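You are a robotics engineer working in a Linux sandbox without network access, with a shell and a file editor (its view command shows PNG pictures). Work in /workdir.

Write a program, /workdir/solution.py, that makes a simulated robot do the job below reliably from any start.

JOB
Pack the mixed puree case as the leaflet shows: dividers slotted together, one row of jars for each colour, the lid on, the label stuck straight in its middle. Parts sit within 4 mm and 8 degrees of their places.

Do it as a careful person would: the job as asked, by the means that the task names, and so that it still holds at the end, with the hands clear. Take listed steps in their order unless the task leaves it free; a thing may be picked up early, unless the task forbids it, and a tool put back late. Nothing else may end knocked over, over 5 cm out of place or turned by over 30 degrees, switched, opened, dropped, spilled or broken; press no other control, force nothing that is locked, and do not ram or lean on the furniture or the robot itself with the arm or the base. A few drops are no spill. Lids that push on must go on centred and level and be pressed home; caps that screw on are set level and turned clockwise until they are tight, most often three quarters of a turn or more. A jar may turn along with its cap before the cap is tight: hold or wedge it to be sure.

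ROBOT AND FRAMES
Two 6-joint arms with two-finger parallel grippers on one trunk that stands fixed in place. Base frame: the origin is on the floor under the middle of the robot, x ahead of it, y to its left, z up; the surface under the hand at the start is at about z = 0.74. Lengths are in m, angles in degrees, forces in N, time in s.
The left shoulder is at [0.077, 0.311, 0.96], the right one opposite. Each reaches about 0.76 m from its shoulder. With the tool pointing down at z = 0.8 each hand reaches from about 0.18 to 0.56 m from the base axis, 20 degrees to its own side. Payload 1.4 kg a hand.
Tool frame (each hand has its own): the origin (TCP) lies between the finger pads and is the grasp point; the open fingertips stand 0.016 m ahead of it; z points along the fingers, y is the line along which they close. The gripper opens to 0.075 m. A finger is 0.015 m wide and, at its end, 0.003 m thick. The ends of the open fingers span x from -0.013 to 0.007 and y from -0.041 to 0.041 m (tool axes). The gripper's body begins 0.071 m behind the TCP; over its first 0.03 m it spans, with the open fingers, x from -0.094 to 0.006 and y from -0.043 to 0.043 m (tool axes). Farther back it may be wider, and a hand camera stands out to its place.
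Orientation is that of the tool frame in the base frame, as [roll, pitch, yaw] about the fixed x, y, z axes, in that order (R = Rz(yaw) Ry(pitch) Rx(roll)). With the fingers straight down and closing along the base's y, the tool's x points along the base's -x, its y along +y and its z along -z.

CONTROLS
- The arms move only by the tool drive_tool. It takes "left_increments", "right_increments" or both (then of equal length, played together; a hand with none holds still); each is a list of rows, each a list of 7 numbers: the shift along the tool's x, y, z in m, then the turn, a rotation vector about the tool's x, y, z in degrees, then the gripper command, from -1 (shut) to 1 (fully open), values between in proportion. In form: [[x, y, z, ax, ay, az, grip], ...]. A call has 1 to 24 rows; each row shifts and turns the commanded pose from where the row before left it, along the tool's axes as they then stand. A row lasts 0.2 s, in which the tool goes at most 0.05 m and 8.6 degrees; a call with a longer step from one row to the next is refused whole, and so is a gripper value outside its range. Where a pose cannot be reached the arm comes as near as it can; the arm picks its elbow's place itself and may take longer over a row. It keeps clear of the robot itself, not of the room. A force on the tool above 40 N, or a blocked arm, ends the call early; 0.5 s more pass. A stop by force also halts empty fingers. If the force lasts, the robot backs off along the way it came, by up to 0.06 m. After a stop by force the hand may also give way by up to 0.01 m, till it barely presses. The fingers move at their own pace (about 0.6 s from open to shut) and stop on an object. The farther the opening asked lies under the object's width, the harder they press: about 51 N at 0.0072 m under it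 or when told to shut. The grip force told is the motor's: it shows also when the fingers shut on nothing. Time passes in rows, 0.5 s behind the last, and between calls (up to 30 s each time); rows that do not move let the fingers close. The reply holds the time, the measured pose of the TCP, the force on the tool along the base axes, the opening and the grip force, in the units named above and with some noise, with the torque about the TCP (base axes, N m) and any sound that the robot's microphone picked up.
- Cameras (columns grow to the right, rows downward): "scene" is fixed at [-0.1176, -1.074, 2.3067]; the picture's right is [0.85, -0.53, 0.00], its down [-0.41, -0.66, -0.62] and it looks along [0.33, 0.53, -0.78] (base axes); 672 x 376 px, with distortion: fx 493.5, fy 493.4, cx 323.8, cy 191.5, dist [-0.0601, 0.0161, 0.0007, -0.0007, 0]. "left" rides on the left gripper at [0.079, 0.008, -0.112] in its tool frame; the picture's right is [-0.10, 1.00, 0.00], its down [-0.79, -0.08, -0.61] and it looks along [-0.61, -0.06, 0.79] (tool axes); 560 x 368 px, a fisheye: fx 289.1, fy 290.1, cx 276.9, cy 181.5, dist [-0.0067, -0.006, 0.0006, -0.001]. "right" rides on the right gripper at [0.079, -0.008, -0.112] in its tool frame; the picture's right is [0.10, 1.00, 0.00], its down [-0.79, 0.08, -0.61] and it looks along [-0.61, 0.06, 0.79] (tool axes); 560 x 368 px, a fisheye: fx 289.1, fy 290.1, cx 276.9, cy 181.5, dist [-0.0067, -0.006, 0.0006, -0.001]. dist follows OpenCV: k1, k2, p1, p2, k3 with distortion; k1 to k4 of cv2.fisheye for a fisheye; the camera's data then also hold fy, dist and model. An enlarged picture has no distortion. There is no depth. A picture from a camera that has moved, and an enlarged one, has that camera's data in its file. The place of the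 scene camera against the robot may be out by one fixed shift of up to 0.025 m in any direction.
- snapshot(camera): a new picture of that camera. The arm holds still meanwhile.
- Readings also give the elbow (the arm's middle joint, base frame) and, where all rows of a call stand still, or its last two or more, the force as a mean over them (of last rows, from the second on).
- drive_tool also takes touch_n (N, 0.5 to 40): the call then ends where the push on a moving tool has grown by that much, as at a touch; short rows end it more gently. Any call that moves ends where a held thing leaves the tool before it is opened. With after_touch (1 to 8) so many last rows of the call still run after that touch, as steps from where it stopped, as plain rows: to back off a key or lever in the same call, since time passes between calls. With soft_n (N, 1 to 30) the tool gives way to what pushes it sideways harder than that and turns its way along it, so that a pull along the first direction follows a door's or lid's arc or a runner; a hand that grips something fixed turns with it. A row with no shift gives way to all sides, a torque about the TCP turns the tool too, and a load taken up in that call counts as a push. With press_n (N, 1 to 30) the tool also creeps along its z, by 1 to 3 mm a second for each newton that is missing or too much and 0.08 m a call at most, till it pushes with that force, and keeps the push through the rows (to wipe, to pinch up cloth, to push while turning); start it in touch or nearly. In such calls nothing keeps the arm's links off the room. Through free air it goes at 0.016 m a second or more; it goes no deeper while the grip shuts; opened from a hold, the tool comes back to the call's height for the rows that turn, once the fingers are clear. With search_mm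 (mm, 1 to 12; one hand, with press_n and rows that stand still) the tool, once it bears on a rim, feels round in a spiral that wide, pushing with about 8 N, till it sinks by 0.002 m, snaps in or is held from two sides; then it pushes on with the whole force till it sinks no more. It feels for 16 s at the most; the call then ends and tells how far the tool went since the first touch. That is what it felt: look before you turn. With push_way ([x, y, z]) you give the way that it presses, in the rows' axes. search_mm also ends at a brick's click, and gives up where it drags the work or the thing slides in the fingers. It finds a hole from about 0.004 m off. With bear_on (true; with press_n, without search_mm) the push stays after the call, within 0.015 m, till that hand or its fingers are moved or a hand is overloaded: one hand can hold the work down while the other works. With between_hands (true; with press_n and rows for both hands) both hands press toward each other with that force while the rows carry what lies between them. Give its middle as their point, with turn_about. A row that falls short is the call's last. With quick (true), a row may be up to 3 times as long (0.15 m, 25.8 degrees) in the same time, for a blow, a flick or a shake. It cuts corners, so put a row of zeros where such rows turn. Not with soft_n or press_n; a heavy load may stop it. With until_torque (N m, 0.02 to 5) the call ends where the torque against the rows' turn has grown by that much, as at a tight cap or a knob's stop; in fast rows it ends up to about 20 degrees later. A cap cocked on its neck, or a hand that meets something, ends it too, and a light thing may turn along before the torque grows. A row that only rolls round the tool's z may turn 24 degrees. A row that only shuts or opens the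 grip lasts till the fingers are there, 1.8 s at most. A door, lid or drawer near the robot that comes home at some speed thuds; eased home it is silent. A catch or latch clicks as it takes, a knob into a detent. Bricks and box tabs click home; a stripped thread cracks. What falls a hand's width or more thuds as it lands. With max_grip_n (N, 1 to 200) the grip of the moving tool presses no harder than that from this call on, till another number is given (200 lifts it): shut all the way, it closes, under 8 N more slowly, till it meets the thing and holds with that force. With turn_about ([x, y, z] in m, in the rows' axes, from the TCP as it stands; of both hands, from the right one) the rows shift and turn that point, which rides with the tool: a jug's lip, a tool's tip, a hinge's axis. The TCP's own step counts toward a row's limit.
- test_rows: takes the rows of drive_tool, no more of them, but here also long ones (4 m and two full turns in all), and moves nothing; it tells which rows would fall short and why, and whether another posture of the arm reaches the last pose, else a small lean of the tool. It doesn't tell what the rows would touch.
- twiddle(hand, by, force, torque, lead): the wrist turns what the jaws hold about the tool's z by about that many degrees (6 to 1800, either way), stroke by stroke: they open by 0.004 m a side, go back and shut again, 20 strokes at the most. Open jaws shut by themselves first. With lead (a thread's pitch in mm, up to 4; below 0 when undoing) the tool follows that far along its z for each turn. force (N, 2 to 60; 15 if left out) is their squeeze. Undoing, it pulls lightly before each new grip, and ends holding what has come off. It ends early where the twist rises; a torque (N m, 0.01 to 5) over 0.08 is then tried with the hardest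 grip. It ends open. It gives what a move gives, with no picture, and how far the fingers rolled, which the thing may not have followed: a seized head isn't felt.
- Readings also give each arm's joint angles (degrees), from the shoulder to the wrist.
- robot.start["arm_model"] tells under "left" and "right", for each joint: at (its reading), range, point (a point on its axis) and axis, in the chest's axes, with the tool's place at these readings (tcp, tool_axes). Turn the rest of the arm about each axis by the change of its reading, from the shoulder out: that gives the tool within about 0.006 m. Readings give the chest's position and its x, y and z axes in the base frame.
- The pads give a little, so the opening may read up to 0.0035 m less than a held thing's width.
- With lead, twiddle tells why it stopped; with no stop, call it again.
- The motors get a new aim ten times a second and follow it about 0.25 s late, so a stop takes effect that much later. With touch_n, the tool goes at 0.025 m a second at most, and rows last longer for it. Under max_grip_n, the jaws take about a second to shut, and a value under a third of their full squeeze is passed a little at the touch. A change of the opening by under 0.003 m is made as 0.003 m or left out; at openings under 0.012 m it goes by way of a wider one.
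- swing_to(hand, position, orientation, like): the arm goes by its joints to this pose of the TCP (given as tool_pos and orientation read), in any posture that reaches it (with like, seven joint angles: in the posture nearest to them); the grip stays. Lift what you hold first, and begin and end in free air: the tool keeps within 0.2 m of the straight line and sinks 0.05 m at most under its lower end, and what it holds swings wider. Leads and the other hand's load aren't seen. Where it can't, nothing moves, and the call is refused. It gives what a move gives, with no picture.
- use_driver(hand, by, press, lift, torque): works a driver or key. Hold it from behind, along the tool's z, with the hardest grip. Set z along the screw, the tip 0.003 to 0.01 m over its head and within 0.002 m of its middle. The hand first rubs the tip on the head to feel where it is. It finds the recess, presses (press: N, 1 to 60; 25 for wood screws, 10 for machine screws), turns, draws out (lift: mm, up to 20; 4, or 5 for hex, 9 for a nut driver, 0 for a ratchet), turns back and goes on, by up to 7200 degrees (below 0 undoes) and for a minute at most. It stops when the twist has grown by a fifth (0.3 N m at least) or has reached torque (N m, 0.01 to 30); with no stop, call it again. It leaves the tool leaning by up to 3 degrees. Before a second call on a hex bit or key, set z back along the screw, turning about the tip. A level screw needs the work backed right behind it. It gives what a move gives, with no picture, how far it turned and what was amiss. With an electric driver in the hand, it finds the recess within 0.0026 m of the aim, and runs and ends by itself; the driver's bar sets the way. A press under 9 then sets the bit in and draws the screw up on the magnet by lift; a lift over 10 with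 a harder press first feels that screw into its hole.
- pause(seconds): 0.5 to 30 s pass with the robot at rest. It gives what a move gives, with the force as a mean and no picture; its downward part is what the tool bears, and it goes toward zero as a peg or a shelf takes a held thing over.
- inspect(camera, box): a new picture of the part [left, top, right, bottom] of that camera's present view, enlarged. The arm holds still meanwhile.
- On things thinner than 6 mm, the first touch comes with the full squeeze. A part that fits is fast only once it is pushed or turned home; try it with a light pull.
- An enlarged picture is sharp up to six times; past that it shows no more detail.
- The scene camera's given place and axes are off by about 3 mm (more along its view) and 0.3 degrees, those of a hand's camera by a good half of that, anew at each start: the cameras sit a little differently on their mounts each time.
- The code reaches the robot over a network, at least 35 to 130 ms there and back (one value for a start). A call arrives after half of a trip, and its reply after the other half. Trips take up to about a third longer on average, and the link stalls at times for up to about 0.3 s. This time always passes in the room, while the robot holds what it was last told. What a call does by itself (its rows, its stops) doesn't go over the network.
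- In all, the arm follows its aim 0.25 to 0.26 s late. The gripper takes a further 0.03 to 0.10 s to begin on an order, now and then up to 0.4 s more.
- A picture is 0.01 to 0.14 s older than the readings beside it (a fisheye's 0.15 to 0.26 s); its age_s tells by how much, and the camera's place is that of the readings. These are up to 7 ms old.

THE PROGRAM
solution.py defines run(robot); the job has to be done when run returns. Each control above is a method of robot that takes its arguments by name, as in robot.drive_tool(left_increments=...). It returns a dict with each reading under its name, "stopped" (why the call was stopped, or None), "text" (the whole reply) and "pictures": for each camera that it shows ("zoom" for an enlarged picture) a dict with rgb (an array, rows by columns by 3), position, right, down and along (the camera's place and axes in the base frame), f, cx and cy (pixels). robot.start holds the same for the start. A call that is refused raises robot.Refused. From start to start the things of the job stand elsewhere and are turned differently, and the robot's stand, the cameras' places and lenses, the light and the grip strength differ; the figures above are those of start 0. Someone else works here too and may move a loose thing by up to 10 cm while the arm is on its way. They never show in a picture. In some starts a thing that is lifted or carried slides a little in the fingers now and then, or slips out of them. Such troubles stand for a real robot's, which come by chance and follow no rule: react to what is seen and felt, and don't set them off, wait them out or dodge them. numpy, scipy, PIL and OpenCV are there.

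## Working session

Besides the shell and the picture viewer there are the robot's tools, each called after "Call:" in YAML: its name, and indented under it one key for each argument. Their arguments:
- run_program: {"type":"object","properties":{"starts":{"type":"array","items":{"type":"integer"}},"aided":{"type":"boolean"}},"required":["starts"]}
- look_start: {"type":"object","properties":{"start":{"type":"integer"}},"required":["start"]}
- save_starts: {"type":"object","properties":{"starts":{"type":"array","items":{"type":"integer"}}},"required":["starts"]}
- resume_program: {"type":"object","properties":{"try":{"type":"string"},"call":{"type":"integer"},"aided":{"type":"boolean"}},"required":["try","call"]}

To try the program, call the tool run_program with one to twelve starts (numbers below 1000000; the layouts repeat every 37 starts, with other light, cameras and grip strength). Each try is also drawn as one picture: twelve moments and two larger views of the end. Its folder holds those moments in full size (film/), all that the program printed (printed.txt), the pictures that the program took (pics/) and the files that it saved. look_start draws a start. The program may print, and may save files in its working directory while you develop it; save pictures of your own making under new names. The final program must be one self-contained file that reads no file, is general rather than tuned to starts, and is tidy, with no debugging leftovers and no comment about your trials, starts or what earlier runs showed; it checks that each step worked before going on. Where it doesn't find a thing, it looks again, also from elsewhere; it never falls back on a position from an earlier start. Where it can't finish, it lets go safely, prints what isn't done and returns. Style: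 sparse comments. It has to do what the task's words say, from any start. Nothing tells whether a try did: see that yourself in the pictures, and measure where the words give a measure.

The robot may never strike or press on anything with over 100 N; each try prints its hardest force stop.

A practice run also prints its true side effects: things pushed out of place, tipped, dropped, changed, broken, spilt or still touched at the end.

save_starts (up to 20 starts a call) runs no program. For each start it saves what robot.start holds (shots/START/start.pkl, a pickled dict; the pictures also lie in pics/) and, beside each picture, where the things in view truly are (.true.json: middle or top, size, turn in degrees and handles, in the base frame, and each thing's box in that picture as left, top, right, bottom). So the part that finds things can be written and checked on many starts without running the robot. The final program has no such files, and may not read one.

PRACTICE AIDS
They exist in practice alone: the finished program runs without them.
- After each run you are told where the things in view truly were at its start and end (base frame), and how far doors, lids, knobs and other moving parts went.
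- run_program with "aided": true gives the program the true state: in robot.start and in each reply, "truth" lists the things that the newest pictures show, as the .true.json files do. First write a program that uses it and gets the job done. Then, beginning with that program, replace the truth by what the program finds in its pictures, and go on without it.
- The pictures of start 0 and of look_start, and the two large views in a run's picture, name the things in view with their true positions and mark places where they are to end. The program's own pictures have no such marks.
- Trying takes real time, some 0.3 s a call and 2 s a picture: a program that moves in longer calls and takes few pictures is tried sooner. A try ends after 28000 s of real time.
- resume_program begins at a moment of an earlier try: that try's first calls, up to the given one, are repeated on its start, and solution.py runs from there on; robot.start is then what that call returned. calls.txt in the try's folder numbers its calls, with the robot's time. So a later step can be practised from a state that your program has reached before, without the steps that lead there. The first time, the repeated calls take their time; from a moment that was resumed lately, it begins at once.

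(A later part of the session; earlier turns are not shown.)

Call:
run_program:
  starts: [95,97,98,100,116,117,118,119,120,121,122,123]

```text
start 95: the program ran to its end; ended at 1481 s after 990 calls; force stops 0; side effects: none; picture: runs/068_start95/film.png
truly, at the start (base frame, m): puree case middle [0.438, -0.078, 0.777], turned 98.0 degrees; long divider strip middle [0.33, -0.365, 0.772], turned -90.0 degrees; long divider strip middle [0.36, -0.365, 0.772], turned -90.0 degrees; short divider strip middle [0.39, -0.365, 0.773], turned -90.0 degrees; short divider strip middle [0.42, -0.366, 0.773], turned -90.0 degrees; short divider strip middle [0.45, -0.366, 0.773], turned -90.0 degrees; puree jar middle [0.637, 0.171, 0.774], turned -120.0 degrees; puree jar middle [0.661, 0.049, 0.774], turned -110.0 degrees; puree jar middle [0.511, 0.408, 0.774], turned 74.0 degrees; puree jar middle [0.468, 0.146, 0.774], turned -141.0 degrees; puree jar middle [0.336, 0.386, 0.774], turned -178.0 degrees; puree jar middle [0.552, 0.138, 0.774], turned -166.0 degrees; puree jar middle [0.536, 0.263, 0.774], turned 80.0 degrees; puree jar middle [0.371, 0.119, 0.774], turned 58.0 degrees; puree jar middle [0.339, 0.255, 0.774], turned -68.0 degrees; puree jar middle [0.38, 0.464, 0.774], turned 39.0 degrees
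truly, at the end (base frame, m): puree case middle [0.441, -0.081, 0.777], turned 98.0 degrees; case lid middle [0.44, -0.081, 0.804], turned -82.0 degrees; case label middle [0.44, -0.083, 0.818], turned -82.0 degrees; strip holder middle [0.391, -0.366, 0.752], turned -91.0 degrees; nozzle cap middle [0.382, 0.665, 0.749], turned -95.0 degrees; nozzle cap middle [0.452, 0.625, 0.749], turned -55.0 degrees; nozzle cap middle [0.452, 0.71, 0.749], turned -75.0 degrees; nozzle cap middle [0.382, 0.75, 0.749], turned -115.0 degrees; lid rest middle [0.647, -0.403, 0.767], turned -112.0 degrees

start 97: the program ran to its end; ended at 1575 s after 993 calls; force stops 0; side effects: none; picture: runs/068_start97/film.png
truly, at the start (base frame, m): puree case middle [0.453, -0.083, 0.777], turned -90.0 degrees; long divider strip middle [0.297, -0.407, 0.772], turned -88.0 degrees; long divider strip middle [0.327, -0.406, 0.772], turned -88.0 degrees; short divider strip middle [0.357, -0.406, 0.773], turned -88.0 degrees; short divider strip middle [0.387, -0.405, 0.773], turned -88.0 degrees; short divider strip middle [0.417, -0.404, 0.773], turned -88.0 degrees; puree jar middle [0.328, 0.495, 0.774], turned -160.0 degrees; puree jar middle [0.407, 0.212, 0.774], turned -109.0 degrees; puree jar middle [0.41, 0.112, 0.774], turned -111.0 degrees; puree jar middle [0.591, 0.035, 0.774], turned 3.0 degrees; puree jar middle [0.33, 0.403, 0.774], turned 48.0 degrees; puree jar middle [0.504, 0.458, 0.774], turned -91.0 degrees; puree jar middle [0.427, 0.311, 0.774], turned -95.0 degrees; puree jar middle [0.315, 0.12, 0.774], turned 59.0 degrees; puree jar middle [0.544, 0.108, 0.774], turned -103.0 degrees; puree jar middle [0.322, 0.241, 0.774],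 turned -38.0 degrees
truly, at the end (base frame, m): puree case middle [0.332, -0.115, 0.777], turned -115.0 degrees; case lid middle [0.334, -0.115, 0.804], turned 65.0 degrees; case label middle [0.334, -0.116, 0.818], turned -114.0 degrees; strip holder middle [0.358, -0.406, 0.752], turned -89.0 degrees; nozzle cap middle [0.402, 0.625, 0.749], turned -55.0 degrees; nozzle cap middle [0.332, 0.665, 0.749], turned -95.0 degrees; label feeder middle [0.555, 0.348, 0.777], turned -93.0 degrees; lid rest middle [0.58, -0.393, 0.767], turned -78.0 degrees; nozzle cap middle [0.402, 0.71, 0.749], turned -75.0 degrees; nozzle cap middle [0.332, 0.75, 0.749], turned -115.0 degrees

start 98: the program ran to its end; ended at 1944 s after 1176 calls; force stops 0; side effects: none; picture: runs/068_start98/film.png
truly, at the start (base frame, m): puree case middle [0.34, -0.186, 0.777], turned -94.0 degrees; long divider strip middle [0.277, -0.454, 0.772], turned -95.0 degrees; long divider strip middle [0.307, -0.456, 0.772], turned -95.0 degrees; short divider strip middle [0.337, -0.459, 0.773], turned -95.0 degrees; short divider strip middle [0.367, -0.461, 0.773], turned -95.0 degrees; short divider strip middle [0.397, -0.464, 0.773], turned -95.0 degrees; puree jar middle [0.454, 0.363, 0.774], turned -80.0 degrees; puree jar middle [0.57, -0.035, 0.774], turned 25.0 degrees; puree jar middle [0.403, 0.251, 0.774], turned -156.0 degrees; puree jar middle [0.352, 0.009, 0.774], turned -121.0 degrees; puree jar middle [0.244, 0.244, 0.774], turned -107.0 degrees; puree jar middle [0.457, 0.163, 0.774], turned -17.0 degrees; puree jar middle [0.55, 0.07, 0.774], turned 166.0 degrees; puree jar middle [0.264, 0.079, 0.774], turned -28.0 degrees; puree jar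 middle [0.25, 0.37, 0.774], turned -113.0 degrees; puree jar middle [0.347, 0.103, 0.774], turned 96.0 degrees
truly, at the end (base frame, m): puree case middle [0.372, -0.188, 0.777], turned -72.0 degrees; case lid middle [0.373, -0.187, 0.804], turned -72.0 degrees; case label middle [0.371, -0.189, 0.818], turned -72.0 degrees; strip holder middle [0.339, -0.459, 0.752], turned -95.0 degrees; nozzle cap middle [0.352, 0.525, 0.749], turned -55.0 degrees; nozzle cap middle [0.282, 0.565, 0.749], turned -95.0 degrees; nozzle cap middle [0.282, 0.65, 0.749], turned -115.0 degrees; lid rest middle [0.553, -0.492, 0.767], turned -97.0 degrees

start 100: the program ran to its end; ended at 1526 s after 1023 calls; force stops 0; side effects: none; picture: runs/068_start100/film.png
truly, at the start (base frame, m): puree case middle [0.447, -0.02, 0.777], turned -90.0 degrees; long divider strip middle [0.311, -0.321, 0.772], turned -86.0 degrees; long divider strip middle [0.341, -0.319, 0.772], turned -86.0 degrees; short divider strip middle [0.371, -0.317, 0.773], turned -86.0 degrees; short divider strip middle [0.401, -0.315, 0.773], turned -86.0 degrees; short divider strip middle [0.431, -0.313, 0.773], turned -86.0 degrees; puree jar middle [0.48, 0.409, 0.774], turned -167.0 degrees; puree jar middle [0.48, 0.28, 0.774], turned -20.0 degrees; puree jar middle [0.302, -0.067, 0.774], turned 129.0 degrees; puree jar middle [0.386, 0.441, 0.774], turned 159.0 degrees; puree jar middle [0.625, 0.479, 0.774], turned -34.0 degrees; puree jar middle [0.593, -0.031, 0.774], turned -159.0 degrees; puree jar middle [0.287, 0.08, 0.774], turned -82.0 degrees; puree jar middle [0.342, 0.219, 0.774], turned 77.0 degrees; puree jar middle [0.377, 0.316, 0.774], turned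 150.0 degrees; puree jar middle [0.598, 0.231, 0.774], turned 13.0 degrees
truly, at the end (base frame, m): puree case middle [0.452, -0.021, 0.777], turned -91.0 degrees; case lid middle [0.453, -0.02, 0.804], turned -91.0 degrees; case label middle [0.454, -0.021, 0.818], turned -90.0 degrees; strip holder middle [0.374, -0.317, 0.752], turned -86.0 degrees; nozzle cap middle [0.402, 0.675, 0.749], turned -55.0 degrees; lid rest middle [0.586, -0.336, 0.767], turned -97.0 degrees; label feeder middle [0.633, 0.34, 0.777], turned -90.0 degrees

start 116: the program ran to its end; ended at 1785 s after 1130 calls; force stops 0; side effects: none; picture: runs/068_start116/film.png
truly, at the start (base frame, m): puree case middle [0.499, -0.073, 0.777], turned -89.0 degrees; long divider strip middle [0.346, -0.315, 0.772], turned -89.0 degrees; long divider strip middle [0.376, -0.315, 0.772], turned -89.0 degrees; short divider strip middle [0.406, -0.314, 0.773], turned -89.0 degrees; short divider strip middle [0.436, -0.314, 0.773], turned -89.0 degrees; short divider strip middle [0.466, -0.313, 0.773], turned -89.0 degrees; puree jar middle [0.65, 0.142, 0.774], turned -42.0 degrees; puree jar middle [0.368, 0.246, 0.774], turned -92.0 degrees; puree jar middle [0.354, -0.093, 0.774], turned 27.0 degrees; puree jar middle [0.359, 0.156, 0.774], turned -15.0 degrees; puree jar middle [0.466, 0.499, 0.774], turned 74.0 degrees; puree jar middle [0.449, 0.117, 0.774], turned 19.0 degrees; puree jar middle [0.678, -0.013, 0.774], turned -152.0 degrees; puree jar middle [0.378, 0.346, 0.774], turned 104.0 degrees; puree jar middle [0.481, 0.389, 0.774], turned -68.0 degrees; puree jar middle [0.559, 0.339, 0.774], turned -90.0 degrees
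truly, at the end (base frame, m): puree case middle [0.503, -0.051, 0.777], turned -100.0 degrees; case lid middle [0.505, -0.053, 0.804], turned -100.0 degrees; case label middle [0.504, -0.053, 0.818], turned -100.0 degrees; strip holder middle [0.408, -0.314, 0.752], turned -89.0 degrees; nozzle cap middle [0.382, 0.665, 0.749], turned -95.0 degrees; nozzle cap middle [0.452, 0.625, 0.749], turned -55.0 degrees; lid rest middle [0.59, -0.411, 0.767], turned -91.0 degrees; nozzle cap middle [0.452, 0.71, 0.749], turned -75.0 degrees; nozzle cap middle [0.382, 0.75, 0.749], turned -115.0 degrees

start 117: the program ran to its end; ended at 1621 s after 1043 calls; force stops 0; side effects: none; picture: runs/068_start117/film.png
truly, at the start (base frame, m): puree case middle [0.447, -0.078, 0.777], turned -84.0 degrees; long divider strip middle [0.324, -0.343, 0.772], turned -88.0 degrees; long divider strip middle [0.354, -0.342, 0.772], turned -88.0 degrees; short divider strip middle [0.384, -0.341, 0.773], turned -88.0 degrees; short divider strip middle [0.414, -0.34, 0.773], turned -88.0 degrees; short divider strip middle [0.444, -0.338, 0.773], turned -88.0 degrees; puree jar middle [0.414, 0.485, 0.774], turned -48.0 degrees; puree jar middle [0.506, 0.186, 0.774], turned -1.0 degrees; puree jar middle [0.374, 0.313, 0.774], turned 0.0 degrees; puree jar middle [0.61, -0.022, 0.774], turned 65.0 degrees; puree jar middle [0.294, 0.239, 0.774], turned -90.0 degrees; puree jar middle [0.414, 0.206, 0.774], turned 94.0 degrees; puree jar middle [0.625, 0.441, 0.774], turned -172.0 degrees; puree jar middle [0.292, -0.103, 0.774], turned -48.0 degrees; puree jar middle [0.549, 0.388, 0.774], turned -100.0 degrees; puree jar middle [0.312, 0.503,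 0.774], turned -26.0 degrees
truly, at the end (base frame, m): puree case middle [0.432, -0.05, 0.777], turned -61.0 degrees; case lid middle [0.432, -0.049, 0.804], turned -61.0 degrees; case label middle [0.434, -0.047, 0.818], turned -61.0 degrees; strip holder middle [0.386, -0.341, 0.752], turned -88.0 degrees; nozzle cap middle [0.402, 0.625, 0.749], turned -55.0 degrees; nozzle cap middle [0.332, 0.665, 0.749], turned -95.0 degrees; nozzle cap middle [0.402, 0.71, 0.749], turned -75.0 degrees; lid rest middle [0.596, -0.389, 0.767], turned -85.0 degrees

start 118: the program ran to its end; ended at 1609 s after 1027 calls; force stops 0; side effects: none; picture: runs/068_start118/film.png
truly, at the start (base frame, m): puree case middle [0.356, -0.059, 0.777], turned -176.0 degrees; long divider strip middle [0.263, -0.35, 0.772], turned -79.0 degrees; long divider strip middle [0.293, -0.345, 0.772], turned -79.0 degrees; short divider strip middle [0.322, -0.339, 0.773], turned -79.0 degrees; short divider strip middle [0.352, -0.333, 0.773], turned -79.0 degrees; short divider strip middle [0.381, -0.327, 0.773], turned -79.0 degrees; puree jar middle [0.476, 0.328, 0.774], turned 78.0 degrees; puree jar middle [0.359, 0.449, 0.774], turned -79.0 degrees; puree jar middle [0.307, 0.211, 0.774], turned -81.0 degrees; puree jar middle [0.568, -0.131, 0.774], turned -127.0 degrees; puree jar middle [0.263, 0.385, 0.774], turned 118.0 degrees; puree jar middle [0.317, 0.13, 0.774], turned -134.0 degrees; puree jar middle [0.465, 0.235, 0.774], turned 43.0 degrees; puree jar middle [0.539, 0.063, 0.774], turned 12.0 degrees; puree jar middle [0.455, 0.453, 0.774], turned -152.0 degrees; puree jar middle [0.385, 0.351, 0.774], turned -159.0 degrees
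truly, at the end (base frame, m): puree case middle [0.359, -0.029, 0.777], turned 160.0 degrees; case lid middle [0.36, -0.028, 0.804], turned -20.0 degrees; case label middle [0.36, -0.03, 0.818], turned 160.0 degrees; strip holder middle [0.326, -0.338, 0.752], turned -79.0 degrees; nozzle cap middle [0.352, 0.675, 0.749], turned -55.0 degrees; lid rest middle [0.542, -0.33, 0.767], turned -93.0 degrees; nozzle cap middle [0.282, 0.715, 0.749], turned -95.0 degrees; nozzle cap middle [0.352, 0.76, 0.749], turned -75.0 degrees; label feeder middle [0.614, 0.329, 0.777], turned -98.0 degrees; nozzle cap middle [0.282, 0.8, 0.749], turned -115.0 degrees

start 119: the program ran to its end; ended at 1673 s after 1066 calls; force stops 0; side effects: none; picture: runs/068_start119/film.png
truly, at the start (base frame, m): puree case middle [0.393, -0.03, 0.777], turned 162.0 degrees; long divider strip middle [0.296, -0.292, 0.772], turned -97.0 degrees; long divider strip middle [0.325, -0.296, 0.772], turned -97.0 degrees; short divider strip middle [0.355, -0.3, 0.773], turned -97.0 degrees; short divider strip middle [0.385, -0.303, 0.773], turned -97.0 degrees; short divider strip middle [0.415, -0.307, 0.773], turned -97.0 degrees; puree jar middle [0.606, 0.069, 0.774], turned -175.0 degrees; puree jar middle [0.389, 0.416, 0.774], turned 36.0 degrees; puree jar middle [0.308, 0.316, 0.774], turned 92.0 degrees; puree jar middle [0.528, 0.213, 0.774], turned -130.0 degrees; puree jar middle [0.29, 0.406, 0.774], turned 36.0 degrees; puree jar middle [0.465, 0.543, 0.774], turned -11.0 degrees; puree jar middle [0.623, 0.21, 0.774], turned 10.0 degrees; puree jar middle [0.383, 0.152, 0.774], turned 33.0 degrees; puree jar middle [0.536, 0.441, 0.774], turned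 39.0 degrees; puree jar middle [0.355, 0.507, 0.774], turned -159.0 degrees
truly, at the end (base frame, m): puree case middle [0.39, -0.034, 0.777], turned 161.0 degrees; case lid middle [0.391, -0.033, 0.804], turned -19.0 degrees; case label middle [0.391, -0.032, 0.818], turned 162.0 degrees; strip holder middle [0.356, -0.3, 0.752], turned -97.0 degrees; nozzle cap middle [0.402, 0.675, 0.749], turned -55.0 degrees; nozzle cap middle [0.332, 0.715, 0.749], turned -95.0 degrees; lid rest middle [0.568, -0.342, 0.767], turned -97.0 degrees; nozzle cap middle [0.402, 0.76, 0.749], turned -75.0 degrees; nozzle cap middle [0.332, 0.8, 0.749], turned -115.0 degrees

start 120: the program ran to its end; ended at 1517 s after 1038 calls; force stops 0; side effects: none; picture: runs/068_start120/film.png
truly, at the start (base frame, m): puree case middle [0.45, -0.073, 0.777], turned 179.0 degrees; long divider strip middle [0.303, -0.356, 0.772], turned -80.0 degrees; long divider strip middle [0.333, -0.351, 0.772], turned -80.0 degrees; short divider strip middle [0.362, -0.346, 0.773], turned -80.0 degrees; short divider strip middle [0.392, -0.341, 0.773], turned -80.0 degrees; short divider strip middle [0.421, -0.336, 0.773], turned -80.0 degrees; puree jar middle [0.501, 0.506, 0.774], turned 138.0 degrees; puree jar middle [0.351, 0.226, 0.774], turned -131.0 degrees; puree jar middle [0.307, 0.425, 0.774], turned 132.0 degrees; puree jar middle [0.646, 0.151, 0.774], turned -72.0 degrees; puree jar middle [0.302, 0.337, 0.774], turned 170.0 degrees; puree jar middle [0.626, 0.039, 0.774], turned 112.0 degrees; puree jar middle [0.464, 0.163, 0.774], turned 114.0 degrees; puree jar middle [0.308, 0.096, 0.774], turned -180.0 degrees; puree jar middle [0.528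, 0.415, 0.774], turned -174.0 degrees; puree jar middle [0.46, 0.078, 0.774], turned -76.0 degrees
truly, at the end (base frame, m): puree case middle [0.448, -0.073, 0.777], turned 180.0 degrees; case lid middle [0.448, -0.072, 0.804], turned 0.0 degrees; case label middle [0.447, -0.074, 0.818], turned -179.0 degrees; strip holder middle [0.365, -0.345, 0.752], turned -81.0 degrees; nozzle cap middle [0.402, 0.675, 0.749], turned -55.0 degrees; nozzle cap middle [0.332, 0.715, 0.749], turned -95.0 degrees; lid rest middle [0.557, -0.309, 0.767], turned -92.0 degrees; nozzle cap middle [0.402, 0.76, 0.749], turned -75.0 degrees; nozzle cap middle [0.332, 0.8, 0.749], turned -115.0 degrees

start 121: the program ran to its end; ended at 1608 s after 1041 calls; force stops 0; side effects: none; picture: runs/068_start121/film.png
truly, at the start (base frame, m): puree case middle [0.467, -0.206, 0.777], turned -86.0 degrees; long divider strip middle [0.312, -0.506, 0.772], turned -88.0 degrees; long divider strip middle [0.342, -0.505, 0.772], turned -88.0 degrees; short divider strip middle [0.372, -0.504, 0.773], turned -88.0 degrees; short divider strip middle [0.402, -0.503, 0.773], turned -88.0 degrees; short divider strip middle [0.432, -0.502, 0.773], turned -88.0 degrees; puree jar middle [0.521, 0.223, 0.774], turned 87.0 degrees; puree jar middle [0.472, 0.025, 0.774], turned 53.0 degrees; puree jar middle [0.404, 0.147, 0.774], turned 16.0 degrees; puree jar middle [0.652, -0.031, 0.774], turned 97.0 degrees; puree jar middle [0.286, 0.358, 0.774], turned 160.0 degrees; puree jar middle [0.636, -0.178, 0.774], turned -7.0 degrees; puree jar middle [0.519, 0.305, 0.774], turned 12.0 degrees; puree jar middle [0.313, -0.216, 0.774], turned 9.0 degrees;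 puree jar middle [0.437, 0.403, 0.774], turned -128.0 degrees; puree jar middle [0.354, 0.232, 0.774], turned -42.0 degrees
truly, at the end (base frame, m): puree case middle [0.498, -0.207, 0.777], turned -78.0 degrees; case lid middle [0.5, -0.208, 0.804], turned -78.0 degrees; case label middle [0.499, -0.208, 0.818], turned -78.0 degrees; strip holder middle [0.374, -0.504, 0.752], turned -88.0 degrees; nozzle cap middle [0.332, 0.565, 0.749], turned -95.0 degrees; nozzle cap middle [0.402, 0.525, 0.749], turned -55.0 degrees; nozzle cap middle [0.402, 0.61, 0.749], turned -75.0 degrees; lid rest middle [0.584, -0.491, 0.767], turned -94.0 degrees

start 122: the program ran to its end; ended at 1676 s after 1062 calls; force stops 0; side effects: none; picture: runs/068_start122/film.png
truly, at the start (base frame, m): puree case middle [0.537, -0.153, 0.777], turned -96.0 degrees; long divider strip middle [0.33, -0.409, 0.772], turned -94.0 degrees; long divider strip middle [0.36, -0.41, 0.772], turned -94.0 degrees; short divider strip middle [0.39, -0.412, 0.773], turned -94.0 degrees; short divider strip middle [0.42, -0.414, 0.773], turned -94.0 degrees; short divider strip middle [0.45, -0.416, 0.773], turned -94.0 degrees; puree jar middle [0.44, 0.421, 0.774], turned -98.0 degrees; puree jar middle [0.432, 0.172, 0.774], turned -35.0 degrees; puree jar middle [0.305, 0.1, 0.774], turned 175.0 degrees; puree jar middle [0.513, 0.069, 0.774], turned 133.0 degrees; puree jar middle [0.344, 0.349, 0.774], turned 124.0 degrees; puree jar middle [0.604, 0.104, 0.774], turned -146.0 degrees; puree jar middle [0.402, 0.043, 0.774], turned 29.0 degrees; puree jar middle [0.351, -0.109, 0.774], turned 8.0 degrees; puree jar middle [0.496, 0.284, 0.774], turned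 -45.0 degrees; puree jar middle [0.312, 0.186, 0.774], turned -96.0 degrees
truly, at the end (base frame, m): puree case middle [0.577, -0.119, 0.777], turned -103.0 degrees; case lid middle [0.579, -0.119, 0.804], turned -103.0 degrees; case label middle [0.58, -0.118, 0.818], turned -102.0 degrees; strip holder middle [0.413, -0.415, 0.752], turned -87.0 degrees; nozzle cap middle [0.402, 0.575, 0.749], turned -55.0 degrees; nozzle cap middle [0.332, 0.615, 0.749], turned -95.0 degrees; nozzle cap middle [0.402, 0.66, 0.749], turned -75.0 degrees; nozzle cap middle [0.332, 0.7, 0.749], turned -115.0 degrees; lid rest middle [0.586, -0.446, 0.767], turned -84.0 degrees

start 123: the program ran to its end; ended at 1705 s after 1094 calls; force stops 0; side effects: none; picture: runs/068_start123/film.png
truly, at the start (base frame, m): puree case middle [0.456, -0.092, 0.777], turned -95.0 degrees; long divider strip middle [0.294, -0.389, 0.772], turned -91.0 degrees; long divider strip middle [0.324, -0.39, 0.772], turned -91.0 degrees; short divider strip middle [0.354, -0.39, 0.773], turned -91.0 degrees; short divider strip middle [0.384, -0.39, 0.773], turned -91.0 degrees; short divider strip middle [0.414, -0.391, 0.773], turned -91.0 degrees; puree jar middle [0.302, 0.212, 0.774], turned -59.0 degrees; puree jar middle [0.369, 0.111, 0.774], turned 0.0 degrees; puree jar middle [0.31, -0.202, 0.774], turned 112.0 degrees; puree jar middle [0.487, 0.088, 0.774], turned 74.0 degrees; puree jar middle [0.494, 0.27, 0.774], turned -101.0 degrees; puree jar middle [0.324, 0.303, 0.774], turned 178.0 degrees; puree jar middle [0.314, 0.402, 0.774], turned 62.0 degrees; puree jar middle [0.27, -0.057, 0.774], turned -152.0 degrees; puree jar middle [0.414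, 0.441, 0.774], turned -102.0 degrees; puree jar middle [0.633, 0.065, 0.774], turned 88.0 degrees
truly, at the end (base frame, m): puree case middle [0.454, -0.122, 0.777], turned -71.0 degrees; case lid middle [0.456, -0.121, 0.804], turned -71.0 degrees; case label middle [0.458, -0.121, 0.818], turned -72.0 degrees; strip holder middle [0.354, -0.39, 0.752], turned -91.0 degrees; nozzle cap middle [0.332, 0.615, 0.749], turned -95.0 degrees; nozzle cap middle [0.402, 0.575, 0.749], turned -55.0 degrees; lid rest middle [0.542, -0.472, 0.767], turned -89.0 degrees; nozzle cap middle [0.402, 0.66, 0.749], turned -75.0 degrees; nozzle cap middle [0.332, 0.7, 0.749], turned -115.0 degrees
```

```bash
cd /workdir; for d in runs/068_start*; do echo "== $d $(cat $d/printed.txt | head -3)"; grep " note trouble" $d/log.txt | cut -c1-150; done; cat src/job.py
```

```text
== runs/068_start100 
#125/841 note trouble the case is not seen under the lid
== runs/068_start116 
#104/630 note trouble there is no way to bring the green jar 3 to its cell
#132/737 note trouble the orange jar 1 slipped out
== runs/068_start117 
#72/417 note trouble the purple jar 2 is not where it was
== runs/068_start118 
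== runs/068_start119 
#109/698 note trouble the orange jar 3 slipped out
== runs/068_start120 
== runs/068_start121 
#77/458 note trouble the green jar 1 is not where it was
== runs/068_start122 
#138/866 note trouble the lid is held back on its way
== runs/068_start123 
#86/541 note trouble the green jar 3 is not where it was
#147/909 note trouble the case is not seen under the lid
== runs/068_start95 
== runs/068_start97 
== runs/068_start98 
#95/578 note trouble the green jar 4 slipped out
#130/744 note trouble the orange jar 3 slipped out


class Job(Righting):
    def get_clear(self):
        for arm in sorted(self.arms.values(), key=lambda arm: arm.tool()[2, 3], reverse=self.troubles % 3 < 2):
            self.withdraw(arm)
            self.park(arm)

    def look_again(self):
        free = [arm for arm in (self.right, self.left) if not arm.held]
        close, wide = [], []
        for arm in free:
            arm.fingers(.075)
            self.cal.loosen('case', .004, .03)
            close += self.circle(arm, self.case, [(0, 33, .26), (20, 25, .24)])
            if len(free) == 2:
                wide += self.tour(arm, WIDE + MORE[:2] if self.troubles < 3 else WIDE + MORE)
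            self.park(arm)
        if wide:
            self.count_cells(close)
            self.count_jars(close + wide)
            self.find_strays(close + wide)

    def take_stock(self):
        """Look at whatever is unknown or may have changed, and make room for the work."""
        if self.troubles:
            if isinstance(self.right.held, Strip):
                self.measure_held(self.picture(self.right))
            self.get_clear()
        if self.lid_on:
            return
        if self.surveyed:
            self.look_again()
        else:
            self.survey()
        busy = self.left.held or self.right.held
        if not (self.strays or busy and self.troubles in (3, 5)):
            self.arrange()
        if not (self.strays or busy):
            self.unblock()

    def undone(self):
        parts = [thing.name for thing in self.strips + self.jars if thing not in self.packed]
        return parts + ['lid'] * (not self.closed) + ['label'] * (not self.stuck)

    def next_step(self):
        if any(isinstance(arm.held, Jar) for arm in self.arms.values()):
            return self.unload_jar
        if self.strays and not self.right.held:
            return self.right_jar
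        if any(strip not in self.packed for strip in self.strips):
            return self.pack_strip
        if any(jar not in self.packed for jar in self.jars):
            return self.pack_jar
        return self.stick_label if self.closed else self.close_case

    def attempt(self, step):
        """Run a step; gives what went wrong, if anything."""
        try:
            step()
        except (RuntimeError, ValueError, LookupError, TypeError, cv2.error, self.robot.Refused) as why:
            LOG('note', 'trouble', str(why) if isinstance(why, Trouble) else traceback.format_exc())
            return str(why) or 'an unforeseen fault'
        return None

    def work(self):
        """Take the steps in their order; after trouble, take stock and go on. Gives the reason for giving up."""
        why, fewest = not self.surveyed, 99
        for _ in range(90):
            LOG('state', self)
            why = why and self.attempt(self.take_stock) or self.attempt(self.next_step())
            if self.stuck:
                return None
            if why:
                self.troubles += 1
            elif len(self.undone()) < fewest:
                self.troubles, self.tried, fewest = 0, [], len(self.undone())
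            if self.troubles > 6:
                return why
        return 'the work does not get on'

    def finish(self):
        """Set down what is held, and take both hands away."""
        for troubles in range(3):
            self.troubles = troubles
            self.attempt(self.get_clear)
            for arm in self.arms.values():
                if arm.held:
                    self.attempt(lambda: self.put_back(arm))
            if not (self.attempt(self.get_clear) or self.left.held or self.right.held):
                return


def run(robot):
    job = Job(robot)
    LOG('job', job)
    why = job.work()
    job.finish()
    if why:
        print(f'Not done: {", ".join(job.undone())}. Gave up because {why}.')
```

```bash
cd /workdir; cat tools/pics.py; cat src/lid.py
```

```text
"""pics.py cols scale RUN k k [RUN k ...]  (k = the #index of the log)"""
from t_label import *
ims=[]
for k in sys.argv[3:]:
    if 'start' in k: L=pickle.load(open('/workdir/runs/'+k+'/log.pkl','rb'))['log'];continue
    im=np.array(L[int(k)-1]['pic']['rgb']).copy();cv2.putText(im,k,(5,25),0,.9,(255,255,0),2);ims.append(im)
grid(ims,int(sys.argv[1]),scale=float(sys.argv[2]))


LID_DEEP, DIPS = .017, D([12, 18, 24, 30, 36, 42])
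IN_GRIP = np.diag([.004, .004, .004, .09, .05, .05]) ** 2


def on_skirt(hinge, turn, roll, dip=0., half=Lid.H / 2):
    """The hand's pose with the skirt's lower edge on its lower finger, dipped about that edge."""
    return hinge @ pose(R=ry(dip) @ rz(turn)) @ pose([LID_DEEP, 0, half], pinch(0, 0, roll)) @ pose([.003, 0, -.016])


def lid_grips():
    """Places on the skirt's lower edge (x points inward) with the hand's turn and roll there."""
    lid, body = Room([(pose(), Lid.solids[0])], [], []), hand_balls('right', 40)
    for k, (a, b) in enumerate([(Lid.B, Lid.A), (Lid.A, Lid.B)] * 2):
        places = np.linspace(.02 - b, b - .02, 2 * int(b / .03))
        for along, turn, roll in product(places, D(range(-45, 46, 15)), D([90, -90])):
            grip = pose(R=rz((k + 1) * np.pi / 2)) @ pose([-a, along, -Lid.H]), turn, roll
            if lid.gap(carry(on_skirt(*grip), body[body[:, 3] > 0]), -1) > .008:
                yield grip


def lid_jaws(dip):
    """The opening at which both fingers touch the level lid."""
    return (Lid.H + LID_DEEP * np.sin(dip)) / np.cos(dip)


def backed(T, by, up=0.):
    return shifted(T, [*-by * T[:2, 2] / np.hypot(*T[:2, 2]), up])


def lid_path(in_hand, turn, slope):
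    """The hand's poses in the case's frame: beside it, over it, dipped, hooked, let down and drawn away."""
    corner = np.sign(inv(in_hand)[:2, 3])
    far = pose([*-corner * [Lid.A - Lid.WALL, Lid.B - Lid.WALL], -Lid.H])
    lean = rotmat(slope * np.r_[corner[::-1] * [Lid.A, -Lid.B], 0] / np.hypot(Lid.A, Lid.B))
    poses = [turn @ pose([*-corner * np.add(Case.OUTER, out), Case.H + height], lean) @ inv(in_hand @ far)
             for height, out in ((.025, -.03), (.012, .005), (-.016, .005), (-.016, -.002), (-.025, -.002))]
    return np.array(poses + [backed(poses[-1], .035, .004)])


def lid_paths(in_hand):
    return [(turn, slope, lid_path(in_hand, turn, slope)) for slope in D([9, 11, 13, 16]) for turn in (pose(), HALF_TURN)]


class Closing(Jars):
    """Takes the lid by its edge, hooks the far corner on the case and lets it down."""

    def lid_put(self, paths, room, limit=99):
        """The easiest way to put the lid on: strain (about 1 if the joints are at ease), turn and slope."""
        arm, C, ways = self.right, self.where(self.case), []
        for turn, slope, path in paths:
            if self.reaches(arm, C @ path[4]):
                ease = [min(space / .14, (D(66) / (abs(q[4] - np.pi / 2) + .01)) ** 4)
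                        for q, space in map(arm.solve, C @ path)]
                ways.append((1 / max(min(*ease, D(11) / slope), .001) + slope, turn, slope, path))
        for strain, turn, slope, path in sorted(ways, key=lambda way: way[0]):
            if strain < limit and all(self.allows(arm, room, T, .036, .001) for T in C @ path[::-1]):
                return strain, turn, slope
        return None

    def lid_approach(self, grip, dip):
        """The hand's poses: above and beside the skirt, level with it, round it."""
        L = self.where(self.lid)
        T, inward = L @ on_skirt(*grip, dip, lid_jaws(dip) / 2), (L @ grip[0])[:3, 0]
        return [shifted(T, [0, 0, up] - back * inward) for back, up in ((.03, .05), (.028, .002), (0, 0))]

    def lid_lift(self, grip, dip, slope):
        """The hand's poses that raise the lid's edge until the lid lies flat between the fingers."""
        poses = []
        for s in np.linspace(0, 1, 4):
            hinge = grip[0] @ pose([.16 * (1 - np.cos(s * slope)), 0, .16 * np.sin(s * slope)])
            G = on_skirt(hinge, *grip[1:], dip + s * (slope - dip), lid_jaws((1 - s) * dip) / 2)
            poses.append(self.where(self.lid) @ G)
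        return poses + [raised(poses[-1], .05 + .1 * slope)]

    def lid_pick(self, room, grip):
        """The least dips of the hand for taking the lid by a grip and for carrying it off, or None."""
        for dip in DIPS:
            if all(self.allows(self.right, room, T, lid_jaws(dip) + .012, .002) for T in self.lid_approach(grip, dip)[::-1]):
                for slope in DIPS:
                    if all(self.allows(self.right, room, T, .04, .002) for T in self.lid_lift(grip, dip, slope)):
                        return dip, slope
                return None
        return None

    def lid_holds(self):
        """The grips that the lid allows where it lies, with their paths to the case."""
        room = self.room(self.right, [self.lid, self.case, *self.strips, *self.jars], True)
        return [(grip, lid_paths(inv(on_skirt(*grip)))) for grip in lid_grips() if self.lid_pick(room, grip)]

    def lid_plans(self, holds, limit=99):
        """The ways to bring the lid: strain, grip and dips. A steep and skew pinch may turn the lid."""
        room = self.room(self.right, [self.lid], True)
        for grip, paths in holds:
            put = self.lid_put(paths, room, limit)
            dips = put and self.lid_pick(room, grip)
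            if dips and (strain := max(put[0], sin(dips[0]) * sin(abs(grip[1])) / .13) + sum(dips) / 6) < limit:
                yield strain, grip, *dips

    def fetch_lid(self):
        arm = self.right
        self.park(self.left)
        arm.fingers(.075)
        self.stand(self.lid, self.where(self.lid), .002 if self.lid in self.standing else .01)
        self.circle(arm, self.lid, [(20, 30, .28), (0, 40, .24)])
        plans = list(self.lid_plans(self.lid_holds())) or list(self.tight().lid_plans(self.tight().lid_holds()))
        if not plans:
            raise Trouble('there is no way to take the lid to the case')
        LOG('note', 'strain', min(plan[0] for plan in plans))
        self.lift_lid(*self.choose(plans))

    def lift_lid(self, grip, dip, slope):
        arm = self.right
        LOG('note', 'lid plan', self.where(self.lid) @ grip[0], np.degrees([*grip[1:], dip, slope]))
        arm.fingers(lid_jaws(dip) + .012)
        self.travel(arm, self.lid_approach(grip, dip)[0])
        self.last_look(arm, self.lid, .4)
        _, beside, T = self.lid_approach(grip, dip)
        arm.line(beside, .008)
        arm.settle(beside, .0015)
        arm.line(T, .004)
        arm.settle(T, .0015)
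        try:
            if arm.fingers(0, 9, 5) < .022:
                raise Trouble('the fingers missed the lid')
        except Trouble:
            arm.fingers(lid_jaws(dip) + .012, rows=3)
            arm.line(beside, .008)
            raise
        LOG('pinched', arm.opening, lid_jaws(dip))
        path = self.lid_lift(grip, dip, slope)
        arm.held, arm.in_hand, arm.came = self.lid, inv(on_skirt(*grip)), [beside] + path
        self.standing.remove(self.lid)
        for k in range(4):
            try:
                arm.through(path[1:-1] if k == 0 else path[-2:-1], .006)
                arm.fingers(0, 25, 3)
                return arm.line(path[-1], .01)
            except Trouble:
                if not arm.held:
                    arm.line(backed(arm.tool(), .035), .006)
                    self.stand(self.lid, self.where(self.lid), .01)
                    raise
        raise Trouble('the lid does not stay in the fingers')

    def put_lid(self):
        arm, eye = self.right, self.left
        way = self.tight().lid_put(lid_paths(arm.in_hand), self.room(arm, alone=True))
        if not way:
            raise Trouble('the lid does not reach the case')

        def goal(k):
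            return self.where(self.case) @ lid_path(arm.in_hand, *way[1:])[k]
        corner = -np.sign(inv(arm.in_hand)[:3, 3]) * [Lid.A, Lid.B, 0]
        rise = .04 * self.reaches(arm, goal(0), .04)
        self.stand_by(eye, self.case, (0, 0, .12), (.32, 0, 42), lambda: [raised(goal(0), rise), goal(1), goal(4)])
        self.travel(arm, raised(goal(0), rise))
        shot = self.picture(eye)
        if not self.watch(arm, shot, IN_GRIP) and self.troubles < 3:
            raise Trouble('the lid is not seen in the hand')
        rim = Case()
        rim.enough = 14
        if not self.check(shot, rim, .5, self.cover(arm)) and not self.troubles:
            raise Trouble('the case is not seen under the lid')
        try:
            arm.through([goal(0), goal(1)], .008)
            self.watch(arm, self.picture(eye), IN_GRIP / 9)
            arm.settle(goal(1), .002, apply(arm.in_hand, corner))
            if np.linalg.norm(arm.miss(goal(1), apply(arm.in_hand, corner))[0]) > .01:
                raise Trouble('the lid is held back on its way')
            for k in (2, 3, 4):
                arm.line(goal(k), .003)
                LOG('lid', k, arm.miss(goal(k), apply(arm.in_hand, corner))[0] * 1e3, arm.miss(goal(k))[0] * 1e3)
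            self.let_go(arm, .036)
        finally:
            if not arm.held:
                self.lid.z = self.lid.level = TABLE + Case.H + Lid.WALL
                self.stand(self.lid, self.where(self.case), .003)
                self.lid_on = True
        arm.line(goal(5), .005)
        self.park(eye)
        self.withdraw(arm)

    def lid_corners(self):
        """Places near the corners of the lid, as it lies on the case."""
        arm = self.right
        arm.fingers(.075)
        for turn in (0, 30, -30):
            shot = self.look(arm, self.where(self.lid)[:3, 3], .28, turn, 25)
            spread = np.diag([.005, .005, .009, .06, .05, .03]) ** 2
            fit = fit_thing(shot, self.lid, inv(shot.camera()) @ raised(self.where(self.lid), .006), spread)
            LOG('lid on', fit)
            if fit and fit['share'] > .7:
                L = shot.camera() @ fit['T']
                self.stand(self.lid, L, .003)
                return apply(L, [[x, y, 0] for x in (-.1, .1) for y in (-.07, .07)])
            self.spot(self.lid, [shot])
        raise Trouble('the lid is not seen on the case')

    def seat_lid(self):
        """Work the lid down where it rides high, then press it home."""
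        self.park(self.left)
        for _ in range(5):
            corners = self.lid_corners()
            middle, heights = corners.mean(0), corners[:, 2] - self.lid.z
            LOG('corners', heights * 1e3, (middle - self.where(self.case)[:3, 3])[:2] * 1e3)
            if heights.max() < .004:
                self.press([middle], .014)
                self.closed = self.lid_corners()[:, 2].max() < self.lid.z + .003
                if self.closed:
                    return
            else:
                high = corners[heights > heights.max() - .005].mean(0)
                drag = (self.where(self.case)[:3, 3] - middle + .14 * (high - middle)) * [1, 1, 0]
                self.press([(high + middle) / 2], .007, unit(drag) * min(np.linalg.norm(drag) + .002, .05))
        raise Trouble('the lid does not go home')

    def close_case(self):
        if not self.lid_on:
            if not self.right.held:
                self.fetch_lid()
            self.put_lid()
        self.seat_lid()
```

```bash
cd /workdir; grep -n -E " (note|state|spot) " runs/068_start122/log.txt | cut -c1-170 | tail -60
```

```text
1:#0/0 state 7
4:#6/14 spot right case n128/128 odd2.2 0.4289 (0.5170 -0.1640 0.7400|[ 0.  0. 90.])
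5:#6/14 spot right case n93/93 odd0.9 0.4168 (0.5350 -0.1400 0.7400|[ 0.  0. 90.])
6:#6/14 spot right case n111/119 odd3.3 0.315 (0.4960 -0.1700 0.7400|[ 0.  0. 90.])
7:#6/14 spot right case n31/91 odd1.9 0.2378 (0.5260 -0.4430 0.7400|[  0.   0. 100.])
8:#6/14 spot right case n54/105 odd1.2 0.2308 (0.5470 -0.1370 0.7400|[  0.   0. 175.])
9:#6/14 spot right case None 0.2181 (0.5470 -0.1880 0.7400|[  0.   0. 175.])
10:#6/14 spot right case None 0.2094 (0.5560 -0.4340 0.7400|[  0.   0. 100.])
19:#11/25 spot right rack n235/236 odd0.7 0.6475 (0.3880 -0.4160 0.7400|[  0.   0. -92.])
20:#11/25 spot right rack n216/230 odd0.9 0.6355 (0.3880 -0.4070 0.7400|[  0.   0. -92.])
21:#11/25 spot right rack n157/236 odd3.5 0.5133 (0.4180 -0.4100 0.7400|[  0.   0. -92.])
22:#11/25 spot right rack n160/222 odd0.6 0.5129 (0.4180 -0.4160 0.7400|[  0.   0. -92.])
23:#11/25 spot right rack n235/236 odd3.0 0.498 (0.3910 -0.3920 0.7400|[  0.   0. -95.])
24:#11/25 spot right rack n214/230 odd4.3 0.4881 (0.3880 -0.3800 0.7400|[  0.   0. -92.])
25:#11/25 spot right rack n169/241 odd0.9 0.4786 (0.3580 -0.4160 0.7400|[  0.   0. -92.])
27:#12/27 spot right lid n158/158 odd0.5 0.5815 (0.5830 -0.4430 0.7965|[ 0.  0. 95.])
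28:#12/27 spot right lid n175/189 odd0.4 0.3888 (0.5830 -0.4430 0.7965|[ 0.  0. 95.])
29:#12/27 spot right lid n171/175 odd3.2 0.3459 (0.5860 -0.4670 0.7965|[ 0.  0. 95.])
30:#12/27 spot right lid n150/158 odd0.5 0.3346 (0.5860 -0.4430 0.7965|[ 0.  0. 95.])
31:#12/27 spot right lid n154/160 odd3.3 0.3287 (0.5830 -0.4160 0.7965|[ 0.  0. 95.])
32:#12/27 spot right lid n121/172 odd4.4 0.307 (0.5890 -0.4910 0.7965|[ 0.  0. 95.])
33:#12/27 spot right lid None 0.2727 (0.5860 -0.4670 0.7965|[ 0.  0. 95.])
41:#17/40 spot left label n90/92 odd0.9 0.5085 (0.5800 0.2380 0.8150|[  0.   0. -90.])
42:#17/40 spot left label n91/92 odd1.8 0.4943 (0.5920 0.2380 0.8150|[  0.   0. -84.])
43:#17/40 spot left label n91/92 odd3.5 0.3951 (0.5890 0.2140 0.8150|[  0.   0. -96.])
44:#17/40 spot left label n90/92 odd2.7 0.336 (0.5770 0.2620 0.8150|[  0.   0. -84.])
45:#17/40 spot left label None 0.3199 (0.2890 0.3340 0.8150|[   0.    0. -108.])
46:#17/40 spot left label None 0.3172 (0.5830 0.2470 0.8150|[  0.   0. -84.])
47:#17/40 spot left label None 0.2965 (0.2770 0.3130 0.8150|[   0.    0. -114.])
150:#19/45 note slide right (0.5298 -0.1536 0.7400|[ 0.  0. 84.]) (0.4864 -0.1548 0.7400|[  0.   0. 100.]) (-0.0084 0.0860 0.0757|[180.  28. 180.])
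156:#23/62 note slide right (0.4871 -0.1541 0.7400|[ 0.   0.  99.4]) (0.5668 -0.1235 0.7400|[ 0.   0.  75.5]) (-0.0084 0.0860 0.0757|[180.  28. 180.])
190:#32/122 state 18
220:#38/165 state 17
250:#44/207 state 16
280:#50/255 state 15
319:#59/309 state 14
350:#65/348 state 13
383:#71/391 state 12
415:#78/437 state 11
447:#84/481 state 10
478:#90/523 state 9
512:#96/564 state 8
543:#102/605 state 7
578:#108/649 state 6
615:#114/694 state 5
645:#120/736 state 4
682:#126/784 state 3
713:#132/824 state 2
716:#134/831 note strain 1.768
717:#134/831 note lid plan (0.4990 -0.5600 0.7696|[0.  0.  5.9]) [-15. -90.  30.  12.]
725:#138/866 note trouble the lid is held back on its way
726:#138/866 state 2
747:#147/927 state 1
750:#149/933 note label plan (0.5807 0.2402 0.8155|[  0.    0.  -89.7]) -1 [-16. -90.  29.]
758:#150/951 state 1
777:#159/990 note pin (0.5919 -0.1272 0.8341|[-180.   32. -162.])
```

```bash
cd /workdir; grep -n -E "rack" runs/068_start122/log.txt | cut -c1-200 | tail -22; sed -n 713,748p runs/068_start122/log.txt | cut -c1-220; grep -E "^ *(86[0-9]) " runs/068_start122/calls.txt | cut -c1-200
```

```text
19:#11/25 spot right rack n235/236 odd0.7 0.6475 (0.3880 -0.4160 0.7400|[  0.   0. -92.])
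20:#11/25 spot right rack n216/230 odd0.9 0.6355 (0.3880 -0.4070 0.7400|[  0.   0. -92.])
21:#11/25 spot right rack n157/236 odd3.5 0.5133 (0.4180 -0.4100 0.7400|[  0.   0. -92.])
22:#11/25 spot right rack n160/222 odd0.6 0.5129 (0.4180 -0.4160 0.7400|[  0.   0. -92.])
23:#11/25 spot right rack n235/236 odd3.0 0.498 (0.3910 -0.3920 0.7400|[  0.   0. -95.])
24:#11/25 spot right rack n214/230 odd4.3 0.4881 (0.3880 -0.3800 0.7400|[  0.   0. -92.])
25:#11/25 spot right rack n169/241 odd0.9 0.4786 (0.3580 -0.4160 0.7400|[  0.   0. -92.])
26:#12/27 check right rack n214/214 odd0.7
162:#27/82 check right rack n174/185 odd1.3
163:#28/86 check right rack n179/201 odd2.2
191:#33/125 check right rack n153/155 odd0.6
192:#34/128 check right rack n128/134 odd1.2
221:#39/168 check right rack n119/120 odd1.2
222:#40/171 check right rack n90/92 odd2.0
251:#45/210 check right rack n88/88 odd1.1
252:#46/213 check right rack n60/60 odd2.1
281:#51/258 check right rack n47/47 odd0.6
282:#52/261 check right rack n46/47 odd1.4
#132/824 state 2
#133/829 check right lid n166/166 odd1.1
#134/831 check right lid n148/152 odd0.6
#134/831 note strain 1.768
#134/831 note lid plan (0.4990 -0.5600 0.7696|[0.  0.  5.9]) [-15. -90.  30.  12.]
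#135/835 check right lid n51/52 odd1.5
#135/850 pinched 0.0364 0.04215
#135/854 outlook 0.6651 0.5512
#136/856 check left case n83/83 odd1.0
#137/858 watch lid n167/176 odd2.1
#137/858 check left case n27/39 odd0.3
#138/860 watch lid n129/151 odd3.3
#138/866 note trouble the lid is held back on its way
#138/866 state 2
#139/874 check left case n119/119 odd1.2
#140/876 check left case n123/123 odd1.2
#140/879 outlook 0.6974 0.5085
#141/881 check left case n86/86 odd0.6
#142/883 watch lid n167/178 odd2.1
#142/883 check left case n25/38 odd1.4
#143/885 watch lid n138/157 odd0.4
#143/888 lid 2 [-0.4 -3.6 -5.2] [-0.5 -2.9 -2.9]
#143/889 lid 3 [-0.5  0.6 -2. ] [-0.1  1.1  1.6]
#143/890 lid 4 [-1.9 -1.  -7.8] [-0.7 -0.7 -0.6]
#144/897 lid on n173/186 odd3.1
#144/897 corners [ 0.6 20.   0.4 19.8] [ 9.  -3.5]
#144/901 press [ 6.1 -5.9 -0.8]
#145/907 lid on n178/178 odd2.6
#145/907 corners [ 1.5 20.5  1.6 20.6] [ 4.1 -1.1]
#145/911 press [15.8 -2.8 10.7]
#146/917 lid on n163/174 odd1.3
#146/917 corners [-1.4 -1.3 -1.8 -1.7] [-0.9 -0.7]
#146/921 press [ 1.7 -0.1  0.3]
#147/927 lid on n163/176 odd0.8
#147/927 state 1
#148/931 check left label n88/92 odd1.0
860 1280.8 s snapshot
861 1282.1 s drive_tool
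862 1283.1 s drive_tool
863 1284.0 s drive_tool
864 1285.0 s drive_tool
865 1285.9 s drive_tool
866 1286.9 s drive_tool
867 1292.0 s drive_tool
868 1293.8 s drive_tool
869 1299.4 s drive_tool
```

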